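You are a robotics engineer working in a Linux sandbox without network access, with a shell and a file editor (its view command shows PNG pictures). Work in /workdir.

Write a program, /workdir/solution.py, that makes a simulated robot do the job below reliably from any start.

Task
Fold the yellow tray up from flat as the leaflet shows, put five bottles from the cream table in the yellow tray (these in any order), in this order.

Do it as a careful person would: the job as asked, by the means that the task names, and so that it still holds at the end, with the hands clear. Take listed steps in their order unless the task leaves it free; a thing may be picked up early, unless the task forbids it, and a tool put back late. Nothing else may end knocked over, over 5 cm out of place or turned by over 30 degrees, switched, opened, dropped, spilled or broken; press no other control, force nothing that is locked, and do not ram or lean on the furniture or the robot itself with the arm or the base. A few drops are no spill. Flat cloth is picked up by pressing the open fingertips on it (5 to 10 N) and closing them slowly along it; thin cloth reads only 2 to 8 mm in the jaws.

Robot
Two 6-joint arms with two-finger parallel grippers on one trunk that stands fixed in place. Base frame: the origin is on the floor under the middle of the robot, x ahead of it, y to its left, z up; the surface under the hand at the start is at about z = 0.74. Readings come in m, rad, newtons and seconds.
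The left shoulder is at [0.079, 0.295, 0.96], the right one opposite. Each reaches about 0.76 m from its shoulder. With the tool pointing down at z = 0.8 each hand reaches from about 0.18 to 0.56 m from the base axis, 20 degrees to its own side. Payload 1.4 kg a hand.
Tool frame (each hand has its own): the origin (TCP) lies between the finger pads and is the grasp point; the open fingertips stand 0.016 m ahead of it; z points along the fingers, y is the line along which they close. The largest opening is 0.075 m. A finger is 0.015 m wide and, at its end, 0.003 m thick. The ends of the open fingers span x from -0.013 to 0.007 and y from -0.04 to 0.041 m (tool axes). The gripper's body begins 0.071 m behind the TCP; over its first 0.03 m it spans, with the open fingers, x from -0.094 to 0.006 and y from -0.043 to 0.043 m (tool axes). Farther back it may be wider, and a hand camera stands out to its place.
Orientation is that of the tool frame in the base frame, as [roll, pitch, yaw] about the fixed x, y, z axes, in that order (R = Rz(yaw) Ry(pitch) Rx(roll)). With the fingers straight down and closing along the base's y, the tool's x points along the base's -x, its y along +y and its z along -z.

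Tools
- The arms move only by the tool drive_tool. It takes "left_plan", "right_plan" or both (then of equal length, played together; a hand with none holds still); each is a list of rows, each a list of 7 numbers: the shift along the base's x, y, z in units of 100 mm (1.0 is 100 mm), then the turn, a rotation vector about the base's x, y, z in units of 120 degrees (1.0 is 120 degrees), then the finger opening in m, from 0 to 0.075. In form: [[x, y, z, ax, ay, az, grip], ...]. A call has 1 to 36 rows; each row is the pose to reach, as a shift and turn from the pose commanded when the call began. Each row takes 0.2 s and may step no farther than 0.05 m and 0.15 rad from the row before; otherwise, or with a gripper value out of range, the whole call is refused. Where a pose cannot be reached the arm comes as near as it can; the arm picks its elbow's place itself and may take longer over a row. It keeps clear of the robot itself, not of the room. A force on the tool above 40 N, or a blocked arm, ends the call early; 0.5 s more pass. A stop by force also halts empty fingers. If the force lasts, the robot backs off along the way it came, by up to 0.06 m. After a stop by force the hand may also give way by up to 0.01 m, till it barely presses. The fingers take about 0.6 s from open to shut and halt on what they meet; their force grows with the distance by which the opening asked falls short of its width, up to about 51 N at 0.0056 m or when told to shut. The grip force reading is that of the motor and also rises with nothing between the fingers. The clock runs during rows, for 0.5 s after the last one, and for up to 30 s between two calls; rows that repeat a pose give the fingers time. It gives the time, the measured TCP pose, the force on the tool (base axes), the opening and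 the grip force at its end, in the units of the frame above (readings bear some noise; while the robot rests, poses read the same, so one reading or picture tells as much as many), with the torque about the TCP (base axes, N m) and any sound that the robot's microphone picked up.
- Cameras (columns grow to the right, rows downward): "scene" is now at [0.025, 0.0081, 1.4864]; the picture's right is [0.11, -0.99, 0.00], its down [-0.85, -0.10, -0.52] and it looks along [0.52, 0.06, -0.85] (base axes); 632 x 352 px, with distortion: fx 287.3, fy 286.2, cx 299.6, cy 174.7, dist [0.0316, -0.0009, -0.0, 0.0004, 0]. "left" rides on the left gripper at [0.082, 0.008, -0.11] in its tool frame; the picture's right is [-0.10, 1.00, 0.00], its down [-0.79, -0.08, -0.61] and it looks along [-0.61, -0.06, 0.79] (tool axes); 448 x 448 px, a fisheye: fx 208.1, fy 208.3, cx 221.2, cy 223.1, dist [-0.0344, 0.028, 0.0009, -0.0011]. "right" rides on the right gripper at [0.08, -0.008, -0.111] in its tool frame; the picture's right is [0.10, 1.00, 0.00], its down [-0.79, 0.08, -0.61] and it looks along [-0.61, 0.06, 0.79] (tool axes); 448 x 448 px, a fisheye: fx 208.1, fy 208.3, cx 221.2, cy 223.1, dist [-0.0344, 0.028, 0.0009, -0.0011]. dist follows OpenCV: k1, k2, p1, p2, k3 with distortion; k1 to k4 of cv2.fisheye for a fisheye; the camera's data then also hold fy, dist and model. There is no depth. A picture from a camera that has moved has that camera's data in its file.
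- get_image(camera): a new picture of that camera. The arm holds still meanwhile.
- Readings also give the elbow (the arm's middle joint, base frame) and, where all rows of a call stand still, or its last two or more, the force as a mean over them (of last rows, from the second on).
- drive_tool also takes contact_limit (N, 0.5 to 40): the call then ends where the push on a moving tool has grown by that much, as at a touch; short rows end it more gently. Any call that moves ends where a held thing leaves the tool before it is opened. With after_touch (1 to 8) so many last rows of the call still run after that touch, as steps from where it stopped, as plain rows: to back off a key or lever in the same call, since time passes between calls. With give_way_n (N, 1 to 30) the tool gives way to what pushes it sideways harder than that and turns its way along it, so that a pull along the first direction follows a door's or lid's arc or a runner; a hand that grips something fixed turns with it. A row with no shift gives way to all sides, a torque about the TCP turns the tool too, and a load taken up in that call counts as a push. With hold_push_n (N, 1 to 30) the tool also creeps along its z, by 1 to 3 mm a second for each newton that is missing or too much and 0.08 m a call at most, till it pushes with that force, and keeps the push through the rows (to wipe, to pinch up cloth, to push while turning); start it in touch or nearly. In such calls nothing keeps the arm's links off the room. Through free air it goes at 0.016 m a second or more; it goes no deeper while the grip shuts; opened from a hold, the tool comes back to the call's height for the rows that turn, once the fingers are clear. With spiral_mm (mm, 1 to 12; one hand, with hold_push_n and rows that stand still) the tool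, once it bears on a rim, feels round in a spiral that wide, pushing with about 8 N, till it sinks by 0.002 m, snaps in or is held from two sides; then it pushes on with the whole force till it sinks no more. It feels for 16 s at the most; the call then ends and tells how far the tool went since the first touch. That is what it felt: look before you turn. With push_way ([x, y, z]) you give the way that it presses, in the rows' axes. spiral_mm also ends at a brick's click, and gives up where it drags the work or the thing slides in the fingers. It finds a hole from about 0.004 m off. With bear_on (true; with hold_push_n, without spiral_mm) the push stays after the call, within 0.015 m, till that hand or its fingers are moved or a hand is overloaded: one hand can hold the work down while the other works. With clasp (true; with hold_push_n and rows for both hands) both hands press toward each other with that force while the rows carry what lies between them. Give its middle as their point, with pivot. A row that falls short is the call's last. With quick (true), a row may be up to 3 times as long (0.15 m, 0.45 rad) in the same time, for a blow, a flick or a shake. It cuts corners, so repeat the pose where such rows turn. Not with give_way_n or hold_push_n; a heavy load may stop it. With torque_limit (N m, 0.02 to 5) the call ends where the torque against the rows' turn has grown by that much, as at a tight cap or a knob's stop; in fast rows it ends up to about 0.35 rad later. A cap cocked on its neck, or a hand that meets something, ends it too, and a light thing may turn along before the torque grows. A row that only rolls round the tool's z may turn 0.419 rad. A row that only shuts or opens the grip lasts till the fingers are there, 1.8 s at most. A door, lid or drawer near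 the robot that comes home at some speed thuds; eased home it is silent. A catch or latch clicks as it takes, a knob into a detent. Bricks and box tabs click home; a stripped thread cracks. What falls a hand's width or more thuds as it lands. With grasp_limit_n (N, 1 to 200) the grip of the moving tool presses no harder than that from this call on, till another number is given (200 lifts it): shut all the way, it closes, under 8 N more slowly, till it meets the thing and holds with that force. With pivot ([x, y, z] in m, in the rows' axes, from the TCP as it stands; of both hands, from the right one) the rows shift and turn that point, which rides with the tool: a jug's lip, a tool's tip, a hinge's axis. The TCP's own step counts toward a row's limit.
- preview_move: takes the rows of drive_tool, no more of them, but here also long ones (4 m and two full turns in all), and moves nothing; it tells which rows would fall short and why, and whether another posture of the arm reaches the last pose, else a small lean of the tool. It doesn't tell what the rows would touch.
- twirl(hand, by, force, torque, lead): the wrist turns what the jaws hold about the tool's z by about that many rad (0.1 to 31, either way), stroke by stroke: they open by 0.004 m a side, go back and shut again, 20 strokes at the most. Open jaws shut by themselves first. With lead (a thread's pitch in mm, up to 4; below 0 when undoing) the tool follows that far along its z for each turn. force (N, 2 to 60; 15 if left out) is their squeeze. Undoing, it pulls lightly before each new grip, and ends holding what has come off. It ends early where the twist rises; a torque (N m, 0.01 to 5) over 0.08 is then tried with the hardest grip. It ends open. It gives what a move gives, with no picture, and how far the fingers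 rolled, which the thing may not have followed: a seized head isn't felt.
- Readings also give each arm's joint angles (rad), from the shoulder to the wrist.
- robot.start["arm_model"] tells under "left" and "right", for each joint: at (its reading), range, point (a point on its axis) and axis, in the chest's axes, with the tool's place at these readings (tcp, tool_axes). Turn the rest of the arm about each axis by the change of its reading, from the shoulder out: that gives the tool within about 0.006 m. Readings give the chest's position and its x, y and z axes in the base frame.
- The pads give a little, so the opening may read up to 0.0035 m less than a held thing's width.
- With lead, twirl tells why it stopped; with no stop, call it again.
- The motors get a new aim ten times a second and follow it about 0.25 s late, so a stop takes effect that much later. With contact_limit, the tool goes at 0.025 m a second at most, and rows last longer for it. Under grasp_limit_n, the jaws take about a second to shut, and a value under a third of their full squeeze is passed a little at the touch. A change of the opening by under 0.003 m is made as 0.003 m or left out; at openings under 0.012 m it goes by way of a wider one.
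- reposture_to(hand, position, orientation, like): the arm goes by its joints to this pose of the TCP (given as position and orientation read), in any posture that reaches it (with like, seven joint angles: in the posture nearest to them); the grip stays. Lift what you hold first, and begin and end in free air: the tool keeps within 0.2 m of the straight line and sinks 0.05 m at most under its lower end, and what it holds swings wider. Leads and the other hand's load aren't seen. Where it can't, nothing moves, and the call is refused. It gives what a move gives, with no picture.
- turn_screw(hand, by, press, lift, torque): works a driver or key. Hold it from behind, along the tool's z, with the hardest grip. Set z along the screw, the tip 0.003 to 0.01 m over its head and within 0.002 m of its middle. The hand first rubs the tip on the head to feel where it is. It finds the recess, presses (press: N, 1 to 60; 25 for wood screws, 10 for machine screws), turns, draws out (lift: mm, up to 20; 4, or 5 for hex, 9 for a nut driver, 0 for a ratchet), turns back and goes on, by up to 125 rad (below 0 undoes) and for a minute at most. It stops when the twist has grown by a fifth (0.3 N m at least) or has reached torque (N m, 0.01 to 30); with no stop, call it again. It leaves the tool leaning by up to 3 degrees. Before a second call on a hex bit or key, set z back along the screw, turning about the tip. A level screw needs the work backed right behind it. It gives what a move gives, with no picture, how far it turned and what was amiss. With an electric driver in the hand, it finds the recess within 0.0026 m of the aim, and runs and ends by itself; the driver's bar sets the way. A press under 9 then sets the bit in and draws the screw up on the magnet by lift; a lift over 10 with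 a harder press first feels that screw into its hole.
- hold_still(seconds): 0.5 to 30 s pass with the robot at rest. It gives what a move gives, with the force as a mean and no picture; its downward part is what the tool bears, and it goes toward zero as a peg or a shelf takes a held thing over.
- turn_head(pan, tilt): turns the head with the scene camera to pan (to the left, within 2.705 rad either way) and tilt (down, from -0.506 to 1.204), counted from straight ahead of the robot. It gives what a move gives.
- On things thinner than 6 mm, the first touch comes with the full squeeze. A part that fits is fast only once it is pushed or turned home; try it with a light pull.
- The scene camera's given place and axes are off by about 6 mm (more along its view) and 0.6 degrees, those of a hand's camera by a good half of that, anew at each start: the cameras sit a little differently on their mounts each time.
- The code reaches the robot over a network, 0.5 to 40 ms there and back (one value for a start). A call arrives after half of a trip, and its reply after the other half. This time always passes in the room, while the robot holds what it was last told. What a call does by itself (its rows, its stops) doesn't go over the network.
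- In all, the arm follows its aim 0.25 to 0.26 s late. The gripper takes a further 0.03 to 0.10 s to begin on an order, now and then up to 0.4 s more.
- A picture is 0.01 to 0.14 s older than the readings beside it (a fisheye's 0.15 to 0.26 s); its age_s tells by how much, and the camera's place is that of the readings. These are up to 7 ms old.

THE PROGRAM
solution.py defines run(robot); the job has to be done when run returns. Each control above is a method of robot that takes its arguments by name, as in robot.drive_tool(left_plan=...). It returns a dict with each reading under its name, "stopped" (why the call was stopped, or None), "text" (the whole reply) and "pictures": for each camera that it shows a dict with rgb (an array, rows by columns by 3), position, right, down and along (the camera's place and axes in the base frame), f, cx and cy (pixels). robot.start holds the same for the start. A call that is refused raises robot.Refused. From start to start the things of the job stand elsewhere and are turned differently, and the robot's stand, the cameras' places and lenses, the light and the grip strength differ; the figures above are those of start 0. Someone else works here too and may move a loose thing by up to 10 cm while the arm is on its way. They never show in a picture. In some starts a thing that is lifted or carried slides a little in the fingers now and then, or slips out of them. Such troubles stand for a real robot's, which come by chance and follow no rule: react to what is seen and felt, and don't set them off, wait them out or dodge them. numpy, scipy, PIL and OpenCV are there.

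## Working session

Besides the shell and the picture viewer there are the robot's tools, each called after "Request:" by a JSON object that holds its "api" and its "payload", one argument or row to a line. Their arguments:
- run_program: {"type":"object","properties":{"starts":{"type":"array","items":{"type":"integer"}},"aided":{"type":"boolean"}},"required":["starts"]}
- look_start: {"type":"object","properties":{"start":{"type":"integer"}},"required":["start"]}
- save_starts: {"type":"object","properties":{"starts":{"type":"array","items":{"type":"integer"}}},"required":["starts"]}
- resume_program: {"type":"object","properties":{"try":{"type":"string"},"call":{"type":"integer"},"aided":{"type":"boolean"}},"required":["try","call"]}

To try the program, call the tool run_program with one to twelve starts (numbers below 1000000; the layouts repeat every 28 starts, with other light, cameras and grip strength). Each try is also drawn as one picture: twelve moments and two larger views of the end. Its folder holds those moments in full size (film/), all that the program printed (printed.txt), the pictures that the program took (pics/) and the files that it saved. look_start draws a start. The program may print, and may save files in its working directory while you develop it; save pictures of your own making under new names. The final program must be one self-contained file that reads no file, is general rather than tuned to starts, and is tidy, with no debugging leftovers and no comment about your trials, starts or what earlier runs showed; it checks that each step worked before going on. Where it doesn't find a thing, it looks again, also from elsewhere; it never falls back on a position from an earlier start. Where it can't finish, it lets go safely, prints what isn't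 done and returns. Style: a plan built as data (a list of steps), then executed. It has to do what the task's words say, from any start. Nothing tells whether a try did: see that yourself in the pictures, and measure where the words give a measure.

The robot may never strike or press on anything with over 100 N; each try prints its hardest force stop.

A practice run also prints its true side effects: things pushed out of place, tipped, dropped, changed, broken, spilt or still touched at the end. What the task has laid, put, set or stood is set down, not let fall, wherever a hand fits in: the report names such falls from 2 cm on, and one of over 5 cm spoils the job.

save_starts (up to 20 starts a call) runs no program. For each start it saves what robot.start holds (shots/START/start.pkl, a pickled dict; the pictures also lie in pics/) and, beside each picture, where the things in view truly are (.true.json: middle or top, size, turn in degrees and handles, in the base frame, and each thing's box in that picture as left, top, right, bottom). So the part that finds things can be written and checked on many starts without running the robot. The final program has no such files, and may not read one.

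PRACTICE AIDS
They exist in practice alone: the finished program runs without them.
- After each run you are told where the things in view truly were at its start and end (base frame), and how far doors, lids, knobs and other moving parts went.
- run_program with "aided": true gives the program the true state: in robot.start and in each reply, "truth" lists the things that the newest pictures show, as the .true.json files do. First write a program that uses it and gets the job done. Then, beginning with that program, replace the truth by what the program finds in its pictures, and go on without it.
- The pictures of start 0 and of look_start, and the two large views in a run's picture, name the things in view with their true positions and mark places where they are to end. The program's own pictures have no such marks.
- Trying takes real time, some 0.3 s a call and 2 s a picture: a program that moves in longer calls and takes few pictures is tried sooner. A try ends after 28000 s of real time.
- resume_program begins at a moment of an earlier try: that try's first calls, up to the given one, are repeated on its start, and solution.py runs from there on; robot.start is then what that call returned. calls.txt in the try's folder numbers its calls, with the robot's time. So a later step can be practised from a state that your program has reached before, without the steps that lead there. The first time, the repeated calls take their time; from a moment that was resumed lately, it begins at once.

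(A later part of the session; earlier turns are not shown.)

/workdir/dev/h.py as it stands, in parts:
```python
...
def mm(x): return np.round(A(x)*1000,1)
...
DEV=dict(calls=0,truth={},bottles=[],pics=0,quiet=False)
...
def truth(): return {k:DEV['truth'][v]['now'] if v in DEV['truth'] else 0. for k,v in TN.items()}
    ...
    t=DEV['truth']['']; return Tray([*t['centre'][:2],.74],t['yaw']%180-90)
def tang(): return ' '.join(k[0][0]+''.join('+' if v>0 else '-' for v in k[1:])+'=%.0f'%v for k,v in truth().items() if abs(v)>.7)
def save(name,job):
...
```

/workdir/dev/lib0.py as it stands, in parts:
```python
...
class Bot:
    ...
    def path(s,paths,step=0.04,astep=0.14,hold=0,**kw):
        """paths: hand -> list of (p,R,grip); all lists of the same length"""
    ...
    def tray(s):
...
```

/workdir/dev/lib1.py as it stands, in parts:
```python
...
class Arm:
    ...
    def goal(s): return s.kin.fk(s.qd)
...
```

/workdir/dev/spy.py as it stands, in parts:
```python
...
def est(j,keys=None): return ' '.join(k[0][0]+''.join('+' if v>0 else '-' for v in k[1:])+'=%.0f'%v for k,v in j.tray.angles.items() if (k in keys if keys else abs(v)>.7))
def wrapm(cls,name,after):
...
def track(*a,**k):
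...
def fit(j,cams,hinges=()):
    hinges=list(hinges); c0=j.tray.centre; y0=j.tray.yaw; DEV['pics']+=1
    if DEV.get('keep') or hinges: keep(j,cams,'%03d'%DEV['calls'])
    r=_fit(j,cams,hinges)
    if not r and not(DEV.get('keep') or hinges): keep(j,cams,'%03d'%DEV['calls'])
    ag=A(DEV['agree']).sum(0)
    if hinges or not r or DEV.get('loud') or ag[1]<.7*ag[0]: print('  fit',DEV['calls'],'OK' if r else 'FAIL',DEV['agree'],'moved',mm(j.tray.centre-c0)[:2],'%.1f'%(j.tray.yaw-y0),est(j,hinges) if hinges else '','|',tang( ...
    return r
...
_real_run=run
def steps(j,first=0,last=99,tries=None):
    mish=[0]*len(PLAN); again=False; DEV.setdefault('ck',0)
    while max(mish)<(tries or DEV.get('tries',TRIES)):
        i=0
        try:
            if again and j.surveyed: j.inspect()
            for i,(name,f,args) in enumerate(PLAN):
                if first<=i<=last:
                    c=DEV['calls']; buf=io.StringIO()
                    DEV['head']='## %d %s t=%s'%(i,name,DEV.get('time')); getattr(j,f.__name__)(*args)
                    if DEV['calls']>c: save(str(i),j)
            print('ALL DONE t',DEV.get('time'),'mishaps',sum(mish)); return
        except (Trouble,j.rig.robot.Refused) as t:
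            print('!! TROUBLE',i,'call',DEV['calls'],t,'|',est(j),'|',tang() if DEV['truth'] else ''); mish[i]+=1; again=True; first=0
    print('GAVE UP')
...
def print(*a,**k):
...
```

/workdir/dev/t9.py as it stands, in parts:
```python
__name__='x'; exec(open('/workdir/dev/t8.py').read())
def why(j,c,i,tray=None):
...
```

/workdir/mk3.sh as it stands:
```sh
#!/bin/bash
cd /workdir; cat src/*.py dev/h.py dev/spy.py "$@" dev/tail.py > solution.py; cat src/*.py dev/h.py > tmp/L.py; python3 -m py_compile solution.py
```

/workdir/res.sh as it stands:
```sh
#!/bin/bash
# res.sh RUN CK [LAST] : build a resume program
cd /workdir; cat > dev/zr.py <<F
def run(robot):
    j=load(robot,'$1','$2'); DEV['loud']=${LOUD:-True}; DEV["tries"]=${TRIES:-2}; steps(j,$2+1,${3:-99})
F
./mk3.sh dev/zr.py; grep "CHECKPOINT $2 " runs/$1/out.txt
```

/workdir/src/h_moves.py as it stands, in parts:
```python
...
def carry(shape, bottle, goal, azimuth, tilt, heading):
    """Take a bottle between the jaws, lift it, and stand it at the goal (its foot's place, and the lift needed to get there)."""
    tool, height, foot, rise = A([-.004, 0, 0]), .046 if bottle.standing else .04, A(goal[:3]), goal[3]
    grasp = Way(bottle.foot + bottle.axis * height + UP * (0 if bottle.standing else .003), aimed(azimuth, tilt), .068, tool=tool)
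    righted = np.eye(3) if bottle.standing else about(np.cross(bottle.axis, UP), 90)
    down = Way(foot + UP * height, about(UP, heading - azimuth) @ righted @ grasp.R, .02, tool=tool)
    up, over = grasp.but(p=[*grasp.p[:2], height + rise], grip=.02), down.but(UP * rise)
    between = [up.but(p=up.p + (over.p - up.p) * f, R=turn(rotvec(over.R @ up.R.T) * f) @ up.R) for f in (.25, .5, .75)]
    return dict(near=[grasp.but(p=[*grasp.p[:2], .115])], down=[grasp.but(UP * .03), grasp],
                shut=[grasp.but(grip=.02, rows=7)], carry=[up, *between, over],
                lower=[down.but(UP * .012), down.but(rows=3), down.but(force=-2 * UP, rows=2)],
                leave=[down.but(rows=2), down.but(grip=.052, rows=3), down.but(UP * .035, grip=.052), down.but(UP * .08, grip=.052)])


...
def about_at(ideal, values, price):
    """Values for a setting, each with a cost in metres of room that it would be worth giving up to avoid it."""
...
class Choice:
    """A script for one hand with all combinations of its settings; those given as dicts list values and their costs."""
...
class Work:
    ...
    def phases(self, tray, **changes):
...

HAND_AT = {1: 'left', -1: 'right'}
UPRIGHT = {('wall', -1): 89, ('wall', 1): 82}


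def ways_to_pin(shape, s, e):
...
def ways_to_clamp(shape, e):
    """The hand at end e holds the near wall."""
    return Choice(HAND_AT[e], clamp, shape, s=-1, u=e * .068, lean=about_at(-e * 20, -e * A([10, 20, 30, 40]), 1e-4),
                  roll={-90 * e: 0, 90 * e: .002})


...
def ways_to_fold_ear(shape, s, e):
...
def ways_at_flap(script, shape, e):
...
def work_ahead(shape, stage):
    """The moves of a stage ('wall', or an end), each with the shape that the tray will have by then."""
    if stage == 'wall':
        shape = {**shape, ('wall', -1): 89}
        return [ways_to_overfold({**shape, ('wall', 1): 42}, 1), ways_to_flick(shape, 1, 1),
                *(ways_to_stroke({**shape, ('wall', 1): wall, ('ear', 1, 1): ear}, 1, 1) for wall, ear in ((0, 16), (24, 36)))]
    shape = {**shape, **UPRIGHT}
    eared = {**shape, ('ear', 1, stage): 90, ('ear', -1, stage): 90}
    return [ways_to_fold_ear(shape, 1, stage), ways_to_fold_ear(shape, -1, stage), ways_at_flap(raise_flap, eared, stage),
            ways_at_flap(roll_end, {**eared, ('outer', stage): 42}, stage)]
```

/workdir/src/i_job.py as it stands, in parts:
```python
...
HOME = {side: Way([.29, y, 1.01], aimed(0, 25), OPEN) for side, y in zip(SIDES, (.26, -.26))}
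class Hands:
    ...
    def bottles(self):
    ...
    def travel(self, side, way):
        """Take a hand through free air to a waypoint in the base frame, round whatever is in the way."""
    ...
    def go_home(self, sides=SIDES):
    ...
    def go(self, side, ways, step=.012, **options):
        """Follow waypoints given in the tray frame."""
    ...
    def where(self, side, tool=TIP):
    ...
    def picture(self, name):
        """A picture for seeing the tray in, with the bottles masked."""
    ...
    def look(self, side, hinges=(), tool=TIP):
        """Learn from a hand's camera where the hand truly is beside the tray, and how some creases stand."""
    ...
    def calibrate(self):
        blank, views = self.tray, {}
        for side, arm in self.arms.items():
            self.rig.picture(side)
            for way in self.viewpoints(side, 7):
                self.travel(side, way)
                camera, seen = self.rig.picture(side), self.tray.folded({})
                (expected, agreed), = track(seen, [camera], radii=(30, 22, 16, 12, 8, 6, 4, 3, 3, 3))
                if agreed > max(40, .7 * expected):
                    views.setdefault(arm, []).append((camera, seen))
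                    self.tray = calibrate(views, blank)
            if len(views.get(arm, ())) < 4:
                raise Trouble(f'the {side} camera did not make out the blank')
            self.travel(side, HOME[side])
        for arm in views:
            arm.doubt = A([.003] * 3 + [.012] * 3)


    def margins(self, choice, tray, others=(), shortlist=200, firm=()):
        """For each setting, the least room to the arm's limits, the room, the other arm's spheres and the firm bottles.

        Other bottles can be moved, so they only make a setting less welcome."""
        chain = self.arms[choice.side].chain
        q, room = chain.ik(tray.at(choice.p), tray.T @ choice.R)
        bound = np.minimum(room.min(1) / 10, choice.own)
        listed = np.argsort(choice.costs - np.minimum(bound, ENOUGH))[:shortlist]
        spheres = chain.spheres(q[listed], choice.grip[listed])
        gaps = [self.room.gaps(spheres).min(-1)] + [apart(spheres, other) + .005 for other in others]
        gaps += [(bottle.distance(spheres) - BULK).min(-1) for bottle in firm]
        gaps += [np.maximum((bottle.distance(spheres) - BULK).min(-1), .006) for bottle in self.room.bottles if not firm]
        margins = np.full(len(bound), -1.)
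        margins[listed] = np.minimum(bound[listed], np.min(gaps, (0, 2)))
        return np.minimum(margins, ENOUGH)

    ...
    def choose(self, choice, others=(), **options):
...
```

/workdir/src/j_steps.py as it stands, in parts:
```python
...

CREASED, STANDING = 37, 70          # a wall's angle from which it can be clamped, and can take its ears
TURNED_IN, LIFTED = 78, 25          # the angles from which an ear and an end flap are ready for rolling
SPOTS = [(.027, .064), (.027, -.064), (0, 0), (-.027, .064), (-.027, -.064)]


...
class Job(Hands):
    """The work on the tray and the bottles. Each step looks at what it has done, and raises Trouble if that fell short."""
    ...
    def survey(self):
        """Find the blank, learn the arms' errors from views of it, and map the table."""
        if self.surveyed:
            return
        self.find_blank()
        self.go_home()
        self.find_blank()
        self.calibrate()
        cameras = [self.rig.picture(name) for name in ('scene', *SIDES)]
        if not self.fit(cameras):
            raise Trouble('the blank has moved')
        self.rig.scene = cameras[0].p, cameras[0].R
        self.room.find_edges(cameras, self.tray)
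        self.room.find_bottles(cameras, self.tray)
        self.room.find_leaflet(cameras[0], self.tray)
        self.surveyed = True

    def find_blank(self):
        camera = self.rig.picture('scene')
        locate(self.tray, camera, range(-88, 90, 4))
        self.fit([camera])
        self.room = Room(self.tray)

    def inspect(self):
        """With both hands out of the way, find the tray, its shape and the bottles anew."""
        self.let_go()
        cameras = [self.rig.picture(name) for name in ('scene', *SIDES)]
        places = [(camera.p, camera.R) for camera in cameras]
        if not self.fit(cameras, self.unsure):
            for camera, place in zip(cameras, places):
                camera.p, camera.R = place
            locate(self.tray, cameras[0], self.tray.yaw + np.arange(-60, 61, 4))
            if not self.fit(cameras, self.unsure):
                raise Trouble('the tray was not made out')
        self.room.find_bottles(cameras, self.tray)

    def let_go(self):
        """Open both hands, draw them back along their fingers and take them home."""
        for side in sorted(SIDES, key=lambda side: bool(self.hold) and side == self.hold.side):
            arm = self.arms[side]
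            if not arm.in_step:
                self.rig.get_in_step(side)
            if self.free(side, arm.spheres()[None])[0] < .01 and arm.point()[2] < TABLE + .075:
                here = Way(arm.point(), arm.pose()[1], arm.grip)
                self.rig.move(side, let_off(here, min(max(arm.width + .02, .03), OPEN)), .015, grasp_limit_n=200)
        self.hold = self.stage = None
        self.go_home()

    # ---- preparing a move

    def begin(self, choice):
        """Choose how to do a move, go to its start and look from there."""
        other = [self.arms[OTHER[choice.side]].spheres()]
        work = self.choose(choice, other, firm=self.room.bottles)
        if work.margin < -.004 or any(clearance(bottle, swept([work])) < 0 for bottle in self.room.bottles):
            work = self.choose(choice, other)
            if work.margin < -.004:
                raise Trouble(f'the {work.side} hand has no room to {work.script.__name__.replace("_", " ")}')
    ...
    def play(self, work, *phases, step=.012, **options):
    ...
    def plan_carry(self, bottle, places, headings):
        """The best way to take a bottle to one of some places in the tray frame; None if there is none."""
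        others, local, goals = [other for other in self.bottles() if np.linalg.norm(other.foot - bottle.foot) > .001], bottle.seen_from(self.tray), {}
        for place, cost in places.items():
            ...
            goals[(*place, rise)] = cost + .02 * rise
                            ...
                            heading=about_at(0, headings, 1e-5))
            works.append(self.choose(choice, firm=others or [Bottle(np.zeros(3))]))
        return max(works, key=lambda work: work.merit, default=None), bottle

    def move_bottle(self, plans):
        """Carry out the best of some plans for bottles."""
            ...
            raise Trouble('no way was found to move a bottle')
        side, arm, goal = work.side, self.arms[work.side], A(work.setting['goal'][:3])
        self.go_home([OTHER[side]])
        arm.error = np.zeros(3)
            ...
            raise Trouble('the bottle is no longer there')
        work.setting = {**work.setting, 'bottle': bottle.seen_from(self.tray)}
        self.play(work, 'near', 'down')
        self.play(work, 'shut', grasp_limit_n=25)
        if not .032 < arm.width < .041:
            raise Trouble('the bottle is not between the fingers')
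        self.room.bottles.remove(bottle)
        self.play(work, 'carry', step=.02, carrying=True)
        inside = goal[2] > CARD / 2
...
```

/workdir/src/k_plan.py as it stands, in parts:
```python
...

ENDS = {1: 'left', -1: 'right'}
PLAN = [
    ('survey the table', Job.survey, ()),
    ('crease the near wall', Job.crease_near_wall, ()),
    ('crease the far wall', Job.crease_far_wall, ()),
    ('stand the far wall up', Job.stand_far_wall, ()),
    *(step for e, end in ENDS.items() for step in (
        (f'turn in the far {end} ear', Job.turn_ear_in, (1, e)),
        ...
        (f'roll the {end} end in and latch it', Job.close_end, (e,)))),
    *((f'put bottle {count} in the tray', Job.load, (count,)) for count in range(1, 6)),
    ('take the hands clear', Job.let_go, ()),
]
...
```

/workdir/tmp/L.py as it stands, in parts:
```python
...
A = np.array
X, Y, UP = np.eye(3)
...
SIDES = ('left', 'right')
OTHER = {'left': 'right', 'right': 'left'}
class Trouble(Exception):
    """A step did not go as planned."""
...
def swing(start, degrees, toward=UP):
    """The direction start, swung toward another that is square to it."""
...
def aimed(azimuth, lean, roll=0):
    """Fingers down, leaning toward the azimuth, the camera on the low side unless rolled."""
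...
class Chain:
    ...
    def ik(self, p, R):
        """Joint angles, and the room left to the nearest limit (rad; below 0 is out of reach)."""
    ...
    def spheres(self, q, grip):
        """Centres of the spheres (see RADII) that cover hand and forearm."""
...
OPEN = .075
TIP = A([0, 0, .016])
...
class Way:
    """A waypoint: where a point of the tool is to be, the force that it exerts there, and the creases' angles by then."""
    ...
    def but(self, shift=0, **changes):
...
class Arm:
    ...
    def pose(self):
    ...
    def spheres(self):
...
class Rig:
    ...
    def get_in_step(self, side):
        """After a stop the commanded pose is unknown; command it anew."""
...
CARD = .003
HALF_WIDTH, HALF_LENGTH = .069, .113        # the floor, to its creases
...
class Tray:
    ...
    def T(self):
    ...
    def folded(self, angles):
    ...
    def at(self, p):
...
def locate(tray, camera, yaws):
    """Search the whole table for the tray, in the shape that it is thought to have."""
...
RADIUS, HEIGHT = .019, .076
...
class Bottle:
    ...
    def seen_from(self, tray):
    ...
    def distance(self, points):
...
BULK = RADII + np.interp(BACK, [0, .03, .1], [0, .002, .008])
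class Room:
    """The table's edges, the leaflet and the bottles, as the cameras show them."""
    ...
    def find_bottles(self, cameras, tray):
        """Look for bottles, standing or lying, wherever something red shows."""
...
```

View /workdir/tmp/m.png

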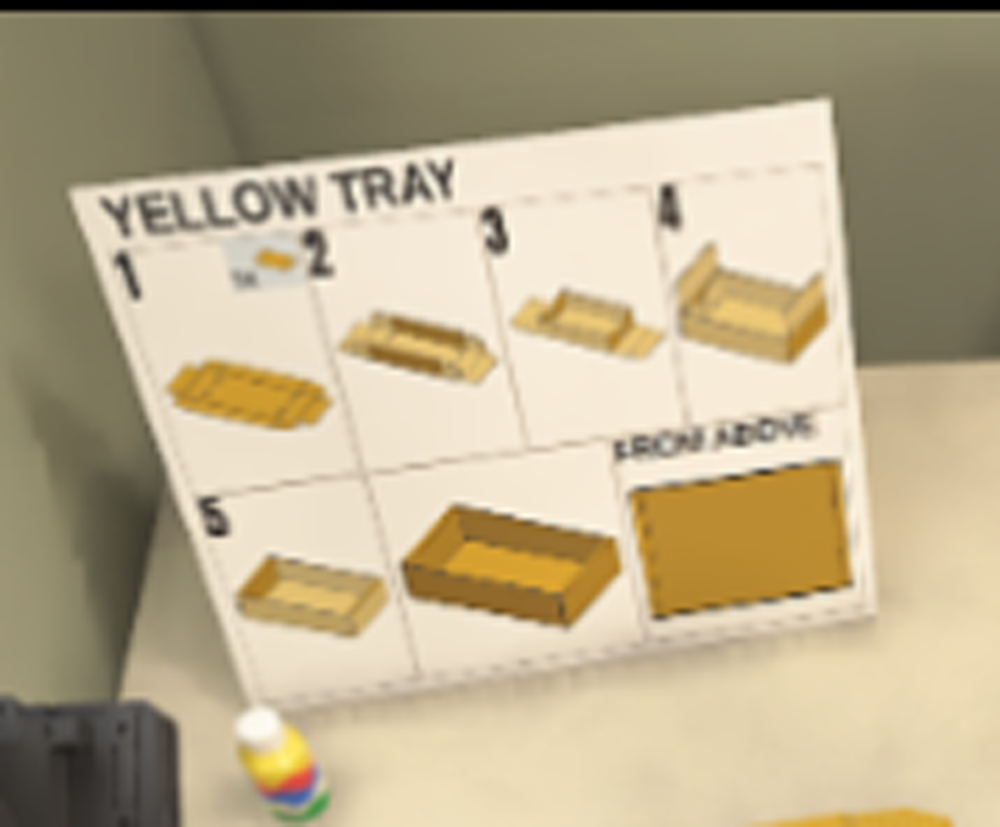

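```bash
cd /workdir
python3 - <<'E'
def sub(p,*pairs):
    s=open(p).read()
    for a,b in zip(pairs[::2],pairs[1::2]):
        assert s.count(a)==1,(s.count(a),a); s=s.replace(a,b)
    open(p,'w').write(s)
open('/workdir/dev/ed.py','w').write('''def sub(p,*pairs):
    p='/workdir/src/'+p if '/' not in p else '/workdir/'+p; s=open(p).read()
    for a,b in zip(pairs[::2],pairs[1::2]):
        assert s.count(a)==1,(s.count(a),a); s=s.replace(a,b)
    open(p,'w').write(s)
def cut(p,a,b,new):
    p='/workdir/src/'+p if '/' not in p else '/workdir/'+p; s=open(p).read(); assert s.count(a)==1,(s.count(a),a)
    i=s.index(a); j=s.index(b,i+1) if b else len(s); open(p,'w').write(s[:i]+new+s[j:])
''')
import sys; sys.path.insert(0,'/workdir/dev')
from ed import *
cut('k_plan.py',"    *(step for e, end in","    *((f'put bottle","""    *((f'turn in the {WALLS[s]} {ENDS[e]} ear', Job.turn_ear_in, (s, e)) for e in (1, -1) for s in (1, -1)),
    *((f'lift the {ENDS[e]} flap', Job.lift_flap, (e,)) for e in (-1, 1)),
    *((f'roll the {ENDS[e]} end in and latch it', Job.close_end, (e,)) for e in (1, -1)),
""")
sub('k_plan.py',"ENDS = {1: 'left', -1: 'right'}","WALLS, ENDS = {1: 'far', -1: 'near'}, {1: 'left', -1: 'right'}",
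 "('take the hands clear', Job.let_go, ()),","('take the hands clear and check the result', Job.check, (5,)),")
cut('h_moves.py',"    shape = {**shape, **UPRIGHT}\n",None,"""    shape = {**shape, **UPRIGHT}
    eared = {**shape, ('ear', 1, stage): 90, ('ear', -1, stage): 90}
    choices = [ways_to_fold_ear(shape, s, stage) for s in (1, -1) if shape['ear', s, stage] <= TURNED_IN]
    if shape['outer', stage] <= LIFTED:
        choices.append(ways_at_flap(raise_flap, eared, stage))
    return choices + [ways_at_flap(roll_end, {**eared, ('outer', stage): 42, ('top', stage): 0, ('inner', stage): 0}, stage)]
""")
sub('h_moves.py',"HAND_AT = {1: 'left', -1: 'right'}\n","""HAND_AT = {1: 'left', -1: 'right'}
CREASED, STANDING = 37, 70          # a wall's angle from which it can be clamped, and can take its ears
TURNED_IN, LIFTED = 78, 25          # the angles from which an ear and an end flap are ready for rolling
""","""    return Choice(HAND_AT[e], clamp, shape, s=-1, u=e * .068, lean""","""    return Choice(HAND_AT[e], clamp, shape, [('ear', -1, e)], s=-1, u=about_at(e * .068, e * A([.068, .052]), .05),
                  lean""", """-e * A([10, 20, 30, 40]), 1e-4),
                  roll={-90 * e: 0, 90 * e: .002})""","""-e * A([10, 20, 30, 40]), 1e-4), roll={-90 * e: 0, 90 * e: .002})""",
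'''(its foot's place, and the lift needed to get there)."""
    tool, height, foot, rise = A([-.004, 0, 0]), .046 if bottle.standing else .04, A(goal[:3]), goal[3]
''','''(its foot's place, and the lift needed to get there)."""
    tool, height, foot, rise = A([-.004, 0, 0]), .046 if bottle.standing else .04, A(goal[:3]), goal[3]
''',
"""                leave=[down.but(rows=2), down.but(grip=.052, rows=3), down.but(UP * .035, grip=.052), down.but(UP * .08, grip=.052)])""",
"""                leave=release(down), back=[up, grasp.but(UP * .012, grip=.02), *release(grasp.but(grip=.02))])""",
"""    return dict(near=[grasp.but(p=[*grasp.p[:2], .115])]""","""
    def release(way):
        return [way.but(rows=2), way.but(grip=.052, rows=3), way.but(UP * .035, grip=.052), way.but(UP * .08, grip=.052)]

    return dict(near=[grasp.but(p=[*grasp.p[:2], .115])]""")
sub('j_steps.py',"""CREASED, STANDING = 37, 70          # a wall's angle from which it can be clamped, and can take its ears
TURNED_IN, LIFTED = 78, 25          # the angles from which an ear and an end flap are ready for rolling
SPOTS = [(.027, .064), (.027, -.064), (0, 0), (-.027, .064), (-.027, -.064)]
""","""SPOTS = [(-.027, .064), (-.027, -.064), (0, 0), (.027, .064), (.027, -.064)]      # for the bottles; the near ones are filled first
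""",
"""        self.go_home()
        self.find_blank()
        self.calibrate()
""","""        self.go_home()
        before = self.tray = self.find_blank()
        self.calibrate()
        after = self.find_blank()
        if np.linalg.norm(after.centre - before.centre) > .006 or abs(after.yaw - before.yaw) > 2:
            raise Trouble('the blank was moved')
""","""            return
        self.find_blank()
""","""            return
        self.tray = self.find_blank()
""","raise Trouble('the blank has moved')","raise Trouble('the cameras disagree about the blank')",
"""        camera = self.rig.picture('scene')
        locate(self.tray, camera, range(-88, 90, 4))
        self.fit([camera])
        self.room = Room(self.tray)
""","""        camera, blank = self.rig.picture('scene'), self.tray.folded({})
        locate(blank, camera, range(-88, 90, 4))
        track(blank, [camera])
        self.room = Room(blank)
        return blank
""",
"""                raise Trouble('the tray was not made out')
        self.room.find_bottles(cameras, self.tray)
""","""                raise Trouble('the tray was not made out')
        self.count_bottles(cameras)

    def count_bottles(self, cameras):
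        \"\"\"Tell the bottles that stand in the tray from the others; those put there earlier may be hidden by now.\"\"\"
        self.room.find_bottles(cameras, self.tray)
        found = [(bottle, bottle.seen_from(self.tray)) for bottle in self.room.bottles]
        inside = {bottle: own for bottle, own in found if len(self.latched) == 2 and own.standing and (abs(own.foot[:2]) < [HALF_WIDTH, HALF_LENGTH]).all()}
        hidden = [bottle for bottle in self.loaded if all(own.distance(bottle.middle) > .01 for _, own in found)]
        self.room.bottles = [bottle for bottle, _ in found if bottle not in inside]
        self.loaded = [*inside.values(), *hidden[:max(BOTTLES - len(found), 0)]]

    def search(self):
        \"\"\"Look for bottles from above the tray too.\"\"\"
        self.inspect()
        cameras = [self.rig.picture(name) for name in ('scene', *SIDES)]
        for side, arm in self.arms.items():
            bearing = math.degrees(math.atan2(*(self.tray.centre - arm.chain.points[0])[1::-1]))
            self.travel(side, Way(self.tray.centre + swing(X, bearing, Y) * -.02 + UP * .13, aimed(bearing, 5), OPEN))
            cameras.append(self.rig.picture(side))
            self.go_home()
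        self.fit(cameras)
        self.count_bottles(cameras)
""",
"works.append(self.choose(choice, firm=others or [Bottle(np.zeros(3))]))","""idle = self.arms[OTHER[side]].chain
            idle = idle.spheres(idle.ik(HOME[OTHER[side]].tcp, HOME[OTHER[side]].R)[0], OPEN)
            works.append(self.choose(choice, [idle], firm=others))""")
cut('j_steps.py',"        self.room.bottles.remove(bottle)\n",None,'''        inside, below = goal[2] > CARD / 2, min(self.where(side, ways['shut'][0].tool)[2] - ways['shut'][0].p[2], 0)
        try:
            self.go(side, ways['carry'], .02, carrying=True)
            bottle.foot, bottle.axis = self.tray.at(goal) + UP * rise, UP
            if inside:
                self.look(side)
            self.go(side, [way.but(UP * below) for way in ways['lower']], .01, carrying=True)
        except Trouble:
            if arm.width > .03:
                self.rig.get_in_step(side)
                here = Way(self.where(side), self.tray.T.T @ arm.pose()[1], arm.grip)
                self.go(side, [here.but(p=[*here.p[:2], ways['back'][0].p[2] - TIP[2]]), *ways['back']])
            raise
        self.go(side, [way.but(UP * below) for way in ways['leave']], grasp_limit_n=200)
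        bottle.foot = self.tray.at(goal)
        if inside:
            self.room.bottles.remove(bottle)
            self.loaded.append(Bottle(goal))

    def load(self, count):
        """Have this many bottles stand in the tray."""
        if self.hold:
            self.inspect()
        while len(self.loaded) < count:
            if not self.room.bottles:
                self.search()
            if not self.room.bottles and len(self.loaded) < count:
                raise Trouble('no more bottles were found')
            spots = {(v, u, CARD): .003 * np.sign(v) for v, u in SPOTS if all(bottle.distance(A([v, u, .03])) > RADIUS for bottle in self.loaded)}
            spots = {spot: cost - min(spots.values()) for spot, cost in spots.items()}
            self.move_bottle([self.plan_carry(bottle, spots, (-15, 0, 15)) for bottle in self.room.bottles[:2]])

    def check(self, count):
        self.inspect()
        if len(self.loaded) < count:
            raise Trouble('a bottle is not in its place')
''')
sub('j_steps.py',"""        side, arm, goal = work.side, self.arms[work.side], A(work.setting['goal'][:3])
""","""        side, arm, goal, rise = work.side, self.arms[work.side], A(work.setting['goal'][:3]), work.setting['goal'][3]
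""","""        work.setting = {**work.setting, 'bottle': bottle.seen_from(self.tray)}
        self.play(work, 'near', 'down')
        self.play(work, 'shut', grasp_limit_n=25)
""","""        ways = work.phases(self.tray, bottle=bottle.seen_from(self.tray))
        self.go(side, ways['near'] + ways['down'])
        self.go(side, ways['shut'], grasp_limit_n=25)
""","SPOTS = [","BOTTLES = 5\nSPOTS = [","""    def check(self, count):
        self.inspect()
        if len(self.loaded) < count:""","""    def check(self):
        self.inspect()
        if len(self.loaded) < BOTTLES:""")
sub('k_plan.py',"Job.check, (5,)","Job.check, ()","range(1, 6)","range(1, BOTTLES + 1)")
sub('i_job.py',"shortlist=200, firm=()):","shortlist=200, firm=None):","""        gaps += [(bottle.distance(spheres) - BULK).min(-1) for bottle in firm]
        gaps += [np.maximum((bottle.distance(spheres) - BULK).min(-1), .006) for bottle in self.room.bottles if not firm]
""","""        gaps += [np.maximum((bottle.distance(spheres) - BULK).min(-1), .006 if firm is None else -1)
                 for bottle in (self.room.bottles if firm is None else firm)]
""","""        Other bottles can be moved, so""","""        Unless some are named as firm, the bottles can be moved, so""","""            arm.doubt = A([.003] * 3 + [.012] * 3)

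""","""            arm.doubt = A([.003] * 3 + [.012] * 3)
""")
sub('dev/h.py',"""def tang(): return ' '.join(k[0][0]+''.join('+' if v>0 else '-' for v in k[1:])+'=%.0f'%v for k,v in truth().items() if abs(v)>.7)""",
"""def tang(full=False):
    t=truth(); old=DEV.setdefault('shown',{}); ks=[k for k,v in t.items() if (abs(v)>.7 if full else abs(v-old.get(k,0))>1.5)]; old.update({k:t[k] for k in ks})
    return ' '.join(k[0][0]+''.join('+' if v>0 else '-' for v in k[1:])+'=%.0f'%t[k] for k in ks)""")
sub('dev/spy.py',"t,'|',est(j),'|',tang() if","t,'|',est(j),'|',tang(1) if","""if hinges else '','|',tang() if DEV['truth'] else '')""","""if hinges else '','|',(' '.join('%.0f'%truth()[k] for k in hinges) if hinges else tang()) if DEV['truth'] else '')""",
"def steps(","""wrapm(Job,'count_bottles',lambda j,r,*a:print('  loaded',[mm(b.foot[:2]).round().tolist() for b in j.loaded]) if j.loaded else 0)
def steps(""")
E
cat > dev/z3.py <<'E'
def run(robot):
    j=Job(robot); DEV['loud']=True; steps(j)
E
cat > sum.sh <<'E'
#!/bin/bash
# sum.sh N : short summary of last N runs
for d in $(ls -d /workdir/runs/* | sort -V | tail -${1:-1}); do echo "== $(basename $d)"; grep -E "TROUBLE|ALL DONE|GAVE|Error|note:|cpu|FAIL|loaded" $d/out.txt | grep -v "click, click" | cut -c1-${2:-210}; done
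E
cat > ctx.sh <<'E'
#!/bin/bash
# ctx.sh RUNPREFIX FROMCALL TOCALL
f=$(ls -d /workdir/runs/$1* | head -1)/out.txt; awk -v a=$2 -v b=$3 '{ if (match($0,/^ *(go|fit|>|note:) [0-9]+/)) { split($0,w," "); c=w[2]+0 } if (c>=a && c<=b) print }' $f | cut -c1-${4:-170}
E
chmod +x sum.sh ctx.sh; sed -n '/def move_bottle/,/except Trouble/p' src/j_steps.py; ./mk3.sh dev/z3.py
```

```text
    def move_bottle(self, plans):
        """Carry out the best of some plans for bottles."""
        work, bottle = max(plans, key=lambda plan: plan[0].merit if plan[0] else -9)
        if work is None or work.margin < -.004:
            raise Trouble('no way was found to move a bottle')
        side, arm, goal, rise = work.side, self.arms[work.side], A(work.setting['goal'][:3]), work.setting['goal'][3]
        self.go_home([OTHER[side]])
        arm.error = np.zeros(3)
        self.travel(side, self.tray.place(work.phases(self.tray)['near'])[0])
        if refine(bottle, [self.rig.picture(side)], self.tray, (.016, .004)) < .45:
            raise Trouble('the bottle is no longer there')
        ways = work.phases(self.tray, bottle=bottle.seen_from(self.tray))
        self.go(side, ways['near'] + ways['down'])
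        self.go(side, ways['shut'], grasp_limit_n=25)
        if not .032 < arm.width < .041:
            raise Trouble('the bottle is not between the fingers')
        inside, below = goal[2] > CARD / 2, min(self.where(side, ways['shut'][0].tool)[2] - ways['shut'][0].p[2], 0)
        try:
            self.go(side, ways['carry'], .02, carrying=True)
            bottle.foot, bottle.axis = self.tray.at(goal) + UP * rise, UP
            if inside:
                self.look(side)
            self.go(side, [way.but(UP * below) for way in ways['lower']], .01, carrying=True)
        except Trouble:
```

Request:
{"api": "run_program", "payload": {
  "starts": [19,0],
  "aided": true
}}

```text
start 19: the program ran to its end; ended at 992 s after 291 calls; force stops 0; side effects: none; picture: runs/074_start19/film.png
truly, at the start (base frame, m): yellow tray middle [0.431, 0.049, 0.741], turned 98.0 degrees; bottle middle [0.46, 0.326, 0.778], turned -20.0 degrees; yellow tray inside top [0.427, 0.049, 0.743], turned 98.0 degrees; bottle middle [0.596, 0.3, 0.778], turned 58.0 degrees; bottle middle [0.374, -0.218, 0.778], turned 150.0 degrees; bottle middle [0.341, 0.332, 0.778], turned -94.0 degrees; bottle middle [0.428, -0.296, 0.778], turned -58.0 degrees; yellow tray left back ear middle [0.359, -0.103, 0.741], turned to 0.0 degrees (shut 90.0, open 0.0); yellow tray right back ear middle [0.321, 0.176, 0.741], turned to 0.0 degrees (shut 90.0, open 0.0); yellow tray right wall top middle [0.408, 0.212, 0.741], turned to 0.0 degrees (shut 90.0, open 0.0); yellow tray right inner wall middle [0.405, 0.239, 0.741], turned to 0.0 degrees (shut 90.0, open 0.0); yellow tray right outer wall middle [0.412, 0.185, 0.741], turned to 0.0 degrees (shut 90.0, open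 0.0); yellow tray back wall middle [0.338, 0.036, 0.741], turned to 0.0 degrees (shut 90.0, open 0.0); yellow tray left outer wall middle [0.449, -0.087, 0.741], turned to 0.0 degrees (shut 90.0, open 0.0); yellow tray left wall top middle [0.453, -0.114, 0.741], turned to 0.0 degrees (shut 90.0, open 0.0); yellow tray left inner wall middle [0.457, -0.141, 0.741], turned to 0.0 degrees (shut 90.0, open 0.0)
truly, at the end (base frame, m): yellow tray middle [0.464, 0.02, 0.741], turned 109.0 degrees; bottle middle [0.321, -0.278, 0.778], turned 143.0 degrees; yellow tray inside top [0.461, 0.018, 0.743], turned 109.0 degrees; bottle middle [0.596, 0.3, 0.778], turned 58.0 degrees; bottle middle [0.341, 0.332, 0.778], turned -94.0 degrees; bottle middle [0.428, -0.296, 0.778], turned -58.0 degrees; bottle middle [0.46, 0.326, 0.778], turned -20.0 degrees; yellow tray left wall top middle [0.5, -0.084, 0.79], turned to 79.4 degrees (shut 90.0, open 0.0); yellow tray left inner wall middle [0.499, -0.081, 0.767], turned to 99.6 degrees (shut 90.0, open 0.0); yellow tray left outer wall middle [0.501, -0.088, 0.766], turned to 89.5 degrees (shut 90.0, open 0.0); yellow tray back wall middle [0.4, -0.003, 0.766], turned to 91.0 degrees (shut 90.0, open 0.0); yellow tray front wall middle [0.531, 0.042, 0.766], turned to 88.0 degrees (shut 90.0, open 0.0); yellow tray right wall top middle [0.429, 0.124, 0.79], turned to 80.1 degrees (shut 90.0, open 0.0); yellow tray right inner wall middle [0.43, 0.12, 0.767], turned to 98.9 degrees (shut 90.0, open 0.0); yellow tray right outer wall middle [0.428, 0.127, 0.766], turned to 89.5 degrees (shut 90.0, open 0.0); tray leaflet middle [0.789, 0.141, 0.873], turned -81.0 degrees
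truly, parts that move: yellow tray left back ear turns from 90 (shut) to 0 (open) degrees: 0 at the start, 0 to 130.9 on the way, 89.6 at the end; yellow tray right back ear turns from 90 (shut) to 0 (open) degrees: 0 at the start, 0 to 131.9 on the way, 89.6 at the end; yellow tray right wall top turns from 90 (shut) to 0 (open) degrees: 0 at the start, -0.2 to 98.9 on the way, 80.1 at the end; yellow tray right inner wall turns from 90 (shut) to 0 (open) degrees: 0 at the start, 0 to 111.5 on the way, 98.9 at the end; yellow tray right outer wall turns from 90 (shut) to 0 (open) degrees: 0 at the start, 0 to 90.9 on the way, 89.5 at the end; yellow tray back wall turns from 90 (shut) to 0 (open) degrees: 0 at the start, 0 to 91.7 on the way, 91 at the end; yellow tray left outer wall turns from 90 (shut) to 0 (open) degrees: 0 at the start, 0 to 90.6 on the way, 89.5 at the end; yellow tray left wall top turns from 90 (shut) to 0 (open) degrees: 0 at the start, 0 to 99.8 on the way, 79.4 at the end

start 0: the program ran to its end; ended at 98 s after 40 calls; force stops 0; side effects: none; picture: runs/074_start0/film.png
truly, at the start (base frame, m): yellow tray middle [0.451, 0.109, 0.741], turned 118.0 degrees; bottle middle [0.394, 0.347, 0.778], turned -95.0 degrees; yellow tray inside top [0.448, 0.107, 0.743], turned 118.0 degrees; bottle middle [0.499, -0.203, 0.778], turned -56.0 degrees; bottle middle [0.438, 0.415, 0.778], turned -27.0 degrees; bottle middle [0.624, 0.343, 0.778], turned 54.0 degrees; bottle middle [0.379, -0.2, 0.778], turned 156.0 degrees; yellow tray right back ear middle [0.305, 0.19, 0.741], turned to 0.0 degrees (shut 90.0, open 0.0); yellow tray back wall middle [0.369, 0.065, 0.741], turned to 0.0 degrees (shut 90.0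, open 0.0); yellow tray right wall top middle [0.374, 0.255, 0.741], turned to 0.0 degrees (shut 90.0, open 0.0); yellow tray right outer wall middle [0.387, 0.23, 0.741], turned to 0.0 degrees (shut 90.0, open 0.0); yellow tray right inner wall middle [0.362, 0.278, 0.741], turned to 0.0 degrees (shut 90.0, open 0.0); yellow tray left back ear middle [0.436, -0.058, 0.741], turned to 0.0 degrees (shut 90.0, open 0.0); yellow tray right front ear middle [0.467, 0.276, 0.741], turned to 0.0 degrees (shut 90.0, open 0.0); yellow tray left outer wall middle [0.516, -0.013, 0.741], turned to 0.0 degrees (shut 90.0, open 0.0); yellow tray left wall top middle [0.529, -0.037, 0.741], turned to 0.0 degrees (shut 90.0, open 0.0)
truly, at the end (base frame, m): yellow tray middle [0.451, 0.109, 0.741], turned 118.0 degrees; bottle middle [0.394, 0.347, 0.778], turned -95.0 degrees; yellow tray inside top [0.448, 0.107, 0.743], turned 118.0 degrees; bottle middle [0.499, -0.203, 0.778], turned -56.0 degrees; bottle middle [0.438, 0.415, 0.778], turned -27.0 degrees; bottle middle [0.624, 0.343, 0.778], turned 54.0 degrees; bottle middle [0.379, -0.2, 0.778], turned 156.0 degrees; yellow tray right inner wall middle [0.362, 0.278, 0.741], turned to 0.0 degrees (shut 90.0, open 0.0); yellow tray right back ear middle [0.305, 0.19, 0.741], turned to 0.0 degrees (shut 90.0, open 0.0); yellow tray right wall top middle [0.374, 0.255, 0.741], turned to 0.0 degrees (shut 90.0, open 0.0); yellow tray right outer wall middle [0.387, 0.23, 0.741], turned to 0.0 degrees (shut 90.0, open 0.0); deer card middle [0.353, -0.402, 0.824], turned -90.0 degrees; yellow tray right front ear middle [0.467, 0.276, 0.741], turned to 0.0 degrees (shut 90.0, open 0.0); fish card middle [0.415, -0.48,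 0.824], turned -90.0 degrees; yellow tray back wall middle [0.369, 0.065, 0.741], turned to 0.0 degrees (shut 90.0, open 0.0); yellow tray left back ear middle [0.436, -0.058, 0.741], turned to 0.0 degrees (shut 90.0, open 0.0)
truly, parts that move: yellow tray right back ear turns from 90 (shut) to 0 (open) degrees: 0 at the start, 0 to 0 on the way, 0 at the end; yellow tray back wall turns from 90 (shut) to 0 (open) degrees: 0 at the start, 0 to 0 on the way, 0 at the end; yellow tray right wall top turns from 90 (shut) to 0 (open) degrees: 0 at the start, 0 to 0 on the way, 0 at the end; yellow tray right outer wall turns from 90 (shut) to 0 (open) degrees: 0 at the start, 0 to 0 on the way, 0 at the end; yellow tray right inner wall turns from 90 (shut) to 0 (open) degrees: 0 at the start, 0 to 0 on the way, 0 at the end; yellow tray left back ear turns from 90 (shut) to 0 (open) degrees: 0 at the start, 0 to 0 on the way, 0 at the end; yellow tray right front ear turns from 90 (shut) to 0 (open) degrees: 0 at the start, 0 to 0 on the way, 0 at the end; yellow tray left outer wall turns from 90 (shut) to 0 (open) degrees: 0 at the start, 0 to 0 on the way, 0 at the end
```

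```bash
cd /workdir; ./sum.sh 2
```

```text
== 074_start0
   note: 12 ["left hand out of reach, approached as far as the arm can: row 29 (row 29: the arm would meet the robot's body; short by 0.008 m and 0.122 rad)"]
!! TROUBLE 0 call 12 the left arm was stopped: out of reach |  | 
   note: 24 ["left hand out of reach, approached as far as the arm can: row 21 (row 21: the arm would meet the robot's body; short by 0.008 m and 0.087 rad)"]
!! TROUBLE 0 call 24 the left arm was stopped: out of reach |  | 
   note: 37 ["left hand out of reach, approached as far as the arm can: row 10 (row 10: the arm would meet the robot's body; short by 0.008 m and 0.0 rad)"]
!! TROUBLE 0 call 37 the left arm was stopped: out of reach |  | 
   note: 40 ["left hand out of reach, approached as far as the arm can: row 3 (row 3: the arm would meet the robot's body; short by 0.005 m and 0.035 rad)"]
!! TROUBLE 0 call 40 the left arm was stopped: out of reach |  | 
GAVE UP
cpu 11 s
== 074_start19
!! TROUBLE 11 call 271 the tabs did not click home | w+=90 e++=90 e+-=87 w-=90 e-+=90 e--=86 o+=90 t+=90 i+=90 o-=90 t-=85 i-=95 | w+=88 w-=92 e++=90 e-+=90 o+=90 t+=80 i+=99 e+-=90 e--=90 o-=90 t-=79 i-=100
!! TROUBLE 11 call 279 the bottle is no longer there | w+=90 e++=90 e+-=87 w-=103 e-+=90 e--=86 o+=90 t+=90 i+=90 o-=84 t-=100 i-=-7 | w+=88 w-=91 e++=90 e-+=90 o+=90 t+=80 i+=99 e+-=90 e--=90 o-=90 t-=79 i-=10
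!! TROUBLE 11 call 285 the bottle is no longer there | w+=90 e++=90 e+-=87 w-=103 e-+=90 e--=86 o+=90 t+=90 i+=90 o-=84 t-=100 i-=-7 | w+=88 w-=91 e++=90 e-+=90 o+=90 t+=80 i+=99 e+-=90 e--=90 o-=90 t-=79 i-=10
!! TROUBLE 11 call 291 the bottle is no longer there | w+=90 e++=90 e+-=87 w-=103 e-+=90 e--=86 o+=90 t+=90 i+=90 o-=84 t-=100 i-=-7 | w+=88 w-=91 e++=90 e-+=90 o+=90 t+=80 i+=99 e+-=90 e--=90 o-=90 t-=79 i-=10
GAVE UP
cpu 215 s
```

```bash
cd /workdir && nproc; ls runs/074_start19/pics | wc -l; ls runs/074_start19/pics | sed -n '1,12p'; ls -l --time-style=full-iso runs/074_start19/ck_*.pkl runs/074_start0/out.txt runs/074_start19/out.txt runs/074_start19/film.png| awk '{print $7,$9}' | sort | cut -c1-8,19-; head -30 runs/074_start19/calls.txt | cut -c1-150; grep -c get_image runs/074_start19/calls.txt; grep -E "^##|CHECK" runs/074_start19/out.txt | paste - - | cut -c1-100
```

```text
2
194
000_left.json
000_left.png
000_right.json
000_right.png
000_scene.json
000_scene.png
001_scene.json
001_scene.png
005_scene.json
005_scene.png
006_left.json
006_left.png
00:00:00 runs/074_start19/film.png
14:25:32 runs/074_start0/out.txt
14:26:17 runs/074_start19/ck_0.pkl
14:31:31 runs/074_start19/ck_1.pkl
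14:36:16 runs/074_start19/ck_2.pkl
14:38:12 runs/074_start19/ck_3.pkl
14:39:16 runs/074_start19/ck_4.pkl
14:39:44 runs/074_start19/ck_5.pkl
14:41:10 runs/074_start19/ck_6.pkl
14:41:46 runs/074_start19/ck_7.pkl
14:42:27 runs/074_start19/ck_8.pkl
14:44:12 runs/074_start19/ck_9.pkl
14:45:40 runs/074_start19/ck_10.pkl
14:52:06 runs/074_start19/out.txt
1 0.1 s get_image
2 4.1 s drive_tool
3 9.3 s drive_tool
4 9.3 s get_image
5 9.7 s get_image
6 17.1 s drive_tool
7 17.1 s get_image
8 23.8 s drive_tool
9 23.8 s get_image
10 31.2 s drive_tool
11 31.2 s get_image
12 38.2 s drive_tool
13 38.2 s get_image
14 47.1 s drive_tool
15 54.9 s drive_tool
16 57.0 s drive_tool
17 57.0 s get_image
18 65.5 s drive_tool
19 67.4 s drive_tool
20 67.4 s get_image
21 72.0 s drive_tool
22 72.0 s get_image
23 79.0 s drive_tool
24 79.0 s get_image
25 86.9 s drive_tool
26 86.9 s get_image
27 92.5 s drive_tool
28 92.5 s get_image
29 101.5 s drive_tool
30 101.5 s get_image
94
## 0 survey the table t=None	CHECKPOINT 0 call 45
## 1 crease the near wall t=143.2	CHECKPOINT 1 call 85
## 2 crease the far wall t=324.0	CHECKPOINT 2 call 116
## 3 stand the far wall up t=463.9	CHECKPOINT 3 call 124
## 4 turn in the far left ear t=514.5	CHECKPOINT 4 call 133
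## 5 turn in the near left ear t=543.8	CHECKPOINT 5 call 138
## 6 turn in the far right ear t=557.5	CHECKPOINT 6 call 157
## 7 turn in the near right ear t=610.9	CHECKPOINT 7 call 163
## 8 lift the right flap t=628.7	CHECKPOINT 8 call 171
## 9 lift the left flap t=648.6	CHECKPOINT 9 call 192
## 10 roll the left end in and latch it t=707.4	CHECKPOINT 10 call 223
## 11 roll the right end in and latch it t=752.0	## 11 roll the right end in and latch it t=863.2
## 11 roll the right end in and latch it t=909.2	## 11 roll the right end in and latch it t=955.0
```

```bash
cd /workdir && ./ctx.sh 074_start19 212 224; echo ...; ./ctx.sh 074_start19 250 285; cat runs/074_start0/out.txt | cut -c1-150 | head
```

```text
   go 212 lag [ 2.9 -5.5  3.2] f [ 0.5 -0.1 -3.6] w 0.0482 e++=94 e-+=90 t+=98 i+=17
   go 213 lag [ 3.5 -5.7  2.9] f [ 0.2  0.8 -2.7] w 0.0384 i+=27
   go 214 lag [ 2.6 -0.2  3.1] f [-0.2  0.8 -2.1] w 0.0256 e++=92 i+=47
   go 215 lag [ 1.4 -2.9 10.1] f [ 0.9 -0.5 -6.4] w 0.0086 e++=90 t+=68 i+=112
   go 216 lag [ 0.3 -0.7 -1.4] f [ 0.1  0.4 -0.1] w 0.0126 t+=70 i+=105
   go 217 lag [-0.2 -1.3 -1.4] f [ 0.2  0.4 -0.1] w 0.0106 
   go 218 lag [ 1.  -2.3  6.6] f [ 0.5 -0.1 -9. ] w 0.0106 
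   go 219 lag [-0.4 -0.9 -1.8] f [0.1 0.5 0.9] w 0.0136 
   go 220 lag [ 0.6 -0.7 -1.7] f [-0.1  0.5  1. ] w 0.0092 i+=110
   note: 221 ['heard: click, click']
   go 221 lag [ 1.5 -2.4  7.1] f [ 0.4 -0.2 -8.7] w 0.0094 t+=80 i+=100
   go 222 lag [-0.7  1.3 -2. ] f [ 0.  -0.1  0.2] w 0.0302 
   go 223 lag [ 0.3  2.1 -1.4] f [-0.  -0.2 -0.2] w 0.0 
CHECKPOINT 10 call 223
## 11 roll the right end in and latch it t=752.0
...
   go 250 lag [-0.2  5.   4.5] f [ 0.8 -0.  -2.1] w 0.0582 t-=62
   go 251 lag [0.4 5.3 3.8] f [ 1.  -0.7 -2.7] w 0.0582 t-=73
   go 252 lag [0.6 3.  2.1] f [ 1.1 -1.  -3.4] w 0.0582 t-=88
   go 253 lag [1.1 3.2 1.1] f [ 0.9 -1.6 -3. ] w 0.0552 t-=100
   go 254 lag [1.7 2.  3.3] f [ 1.  -1.7 -4.1] w 0.0488 i-=24
   go 255 lag [2.4 3.8 0.4] f [ 0.5 -2.3 -3. ] w 0.0382 i-=39
   go 256 lag [ 2.   2.7 -3. ] f [-0.2 -2.8 -0.5] w 0.0254 i-=56
   go 257 lag [2.  8.5 5.6] f [ 0.3 -1.4 -2.1] w 0.0088 t-=70 i-=110
   go 258 lag [ 0.6  7.1 -2.6] f [-0.2 -1.3  0.4] w 0.0128 
   go 259 lag [-0.2  8.  -3. ] f [-0.1 -1.5  0.7] w 0.009 
   go 260 lag [-0.2  7.9  6.3] f [ 0.9 -1.1 -9.5] w 0.009 
   go 261 lag [-1.4  6.5 -1.4] f [ 0.3 -1.  -0.7] w 0.0132 t-=72 i-=107
   go 262 lag [-1.2  7.8 -1.4] f [ 0.3 -1.3 -0.8] w 0.009 
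   go 263 lag [-0.6  7.7  7.9] f [ 0.8 -1.  -9. ] w 0.009 
   go 264 lag [-1.1  6.  -0.3] f [ 0.1 -1.   0.1] w 0.013 
   go 265 lag [-1.3  7.6 -0.2] f [ 0.2 -1.3  0.1] w 0.0096 t-=74
   go 266 lag [-1.1  7.1  8.1] f [ 0.8 -1.  -8.5] w 0.009 t-=78 i-=102
   go 267 lag [-0.6  5.7  3.7] f [ 0.4 -0.9 -1.4] w 0.013 i-=101
   go 268 lag [-1.1  6.8  2.8] f [ 0.4 -1.1 -1.2] w 0.0092 
   go 269 lag [-1.5  6.9 11.4] f [  1.3  -0.8 -10.6] w 0.009 
   go 270 lag [-1.9  1.5 -4.7] f [ 0.  -0.3  1. ] w 0.0296 
   go 271 lag [-1.8 -5.2 -3.7] f [-0.   0.7  1.5] w 0.0 
!! TROUBLE 11 call 271 the tabs did not click home | w+=90 e++=90 e+-=87 w-=90 e-+=90 e--=86 o+=90 t+=90 i+=90 o-=90 t-=85 i-=95 | w+=88 w-=92 e++=90 e-+=90 o+=90 t+=80 i
  fit 277 OK [[114, 109], [124, 117], [101, 98]] moved [7.3 8.8] -0.9 w-=103 o-=84 t-=100 i-=-7 | 100 91 79 90
  bottles [[0.45, 0.33], [0.43, -0.29], [0.59, 0.31], [0.33, 0.34], [0.32, -0.28], [0.46, -0.07]]
## 11 roll the right end in and latch it t=863.2
  place (0.47 0.03 20) -> (0.47 0.06 18) merit 7
 > 277 right carry {'goal': [-0.072, -0.314, 0.0, 0.068], 'azimuth': 82, 'tilt': 0.0, 'heading': 0.0} m-3 [ 0.46  -0.069] 
!! TROUBLE 11 call 279 the bottle is no longer there | w+=90 e++=90 e+-=87 w-=103 e-+=90 e--=86 o+=90 t+=90 i+=90 o-=84 t-=100 i-=-7 | w+=88 w-=91 e++=90 e-+=90 o+=90 t+=
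  fit 283 OK [[113, 109], [124, 117], [101, 98]] moved [0.1 0.5] -0.1  | 
  bottles [[0.45, 0.33], [0.43, -0.29], [0.59, 0.31], [0.34, 0.34], [0.32, -0.28], [0.46, -0.07]]
## 11 roll the right end in and latch it t=909.2
  place (0.47 0.03 20) -> (0.47 0.06 18) merit 7
 > 283 right carry {'goal': [-0.072, -0.315, 0.0, 0.068], 'azimuth': 82, 'tilt': 0.0, 'heading': 0.0} m-3 [ 0.46  -0.069] 
!! TROUBLE 11 call 285 the bottle is no longer there | w+=90 e++=90 e+-=87 w-=103 e-+=90 e--=86 o+=90 t+=90 i+=90 o-=84 t-=100 i-=-7 | w+=88 w-=91 e++=90 e-+=90 o+=90 t+=
## 0 survey the table t=None
   note: 12 ["left hand out of reach, approached as far as the arm can: row 29 (row 29: the arm would meet the robot's body; short by 0.008 m and 0.12
!! TROUBLE 0 call 12 the left arm was stopped: out of reach |  | 
## 0 survey the table t=34.4
   note: 24 ["left hand out of reach, approached as far as the arm can: row 21 (row 21: the arm would meet the robot's body; short by 0.008 m and 0.08
!! TROUBLE 0 call 24 the left arm was stopped: out of reach |  | 
## 0 survey the table t=65.1
   note: 37 ["left hand out of reach, approached as far as the arm can: row 10 (row 10: the arm would meet the robot's body; short by 0.008 m and 0.0 
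!! TROUBLE 0 call 37 the left arm was stopped: out of reach |  | 
## 0 survey the table t=95.8
```

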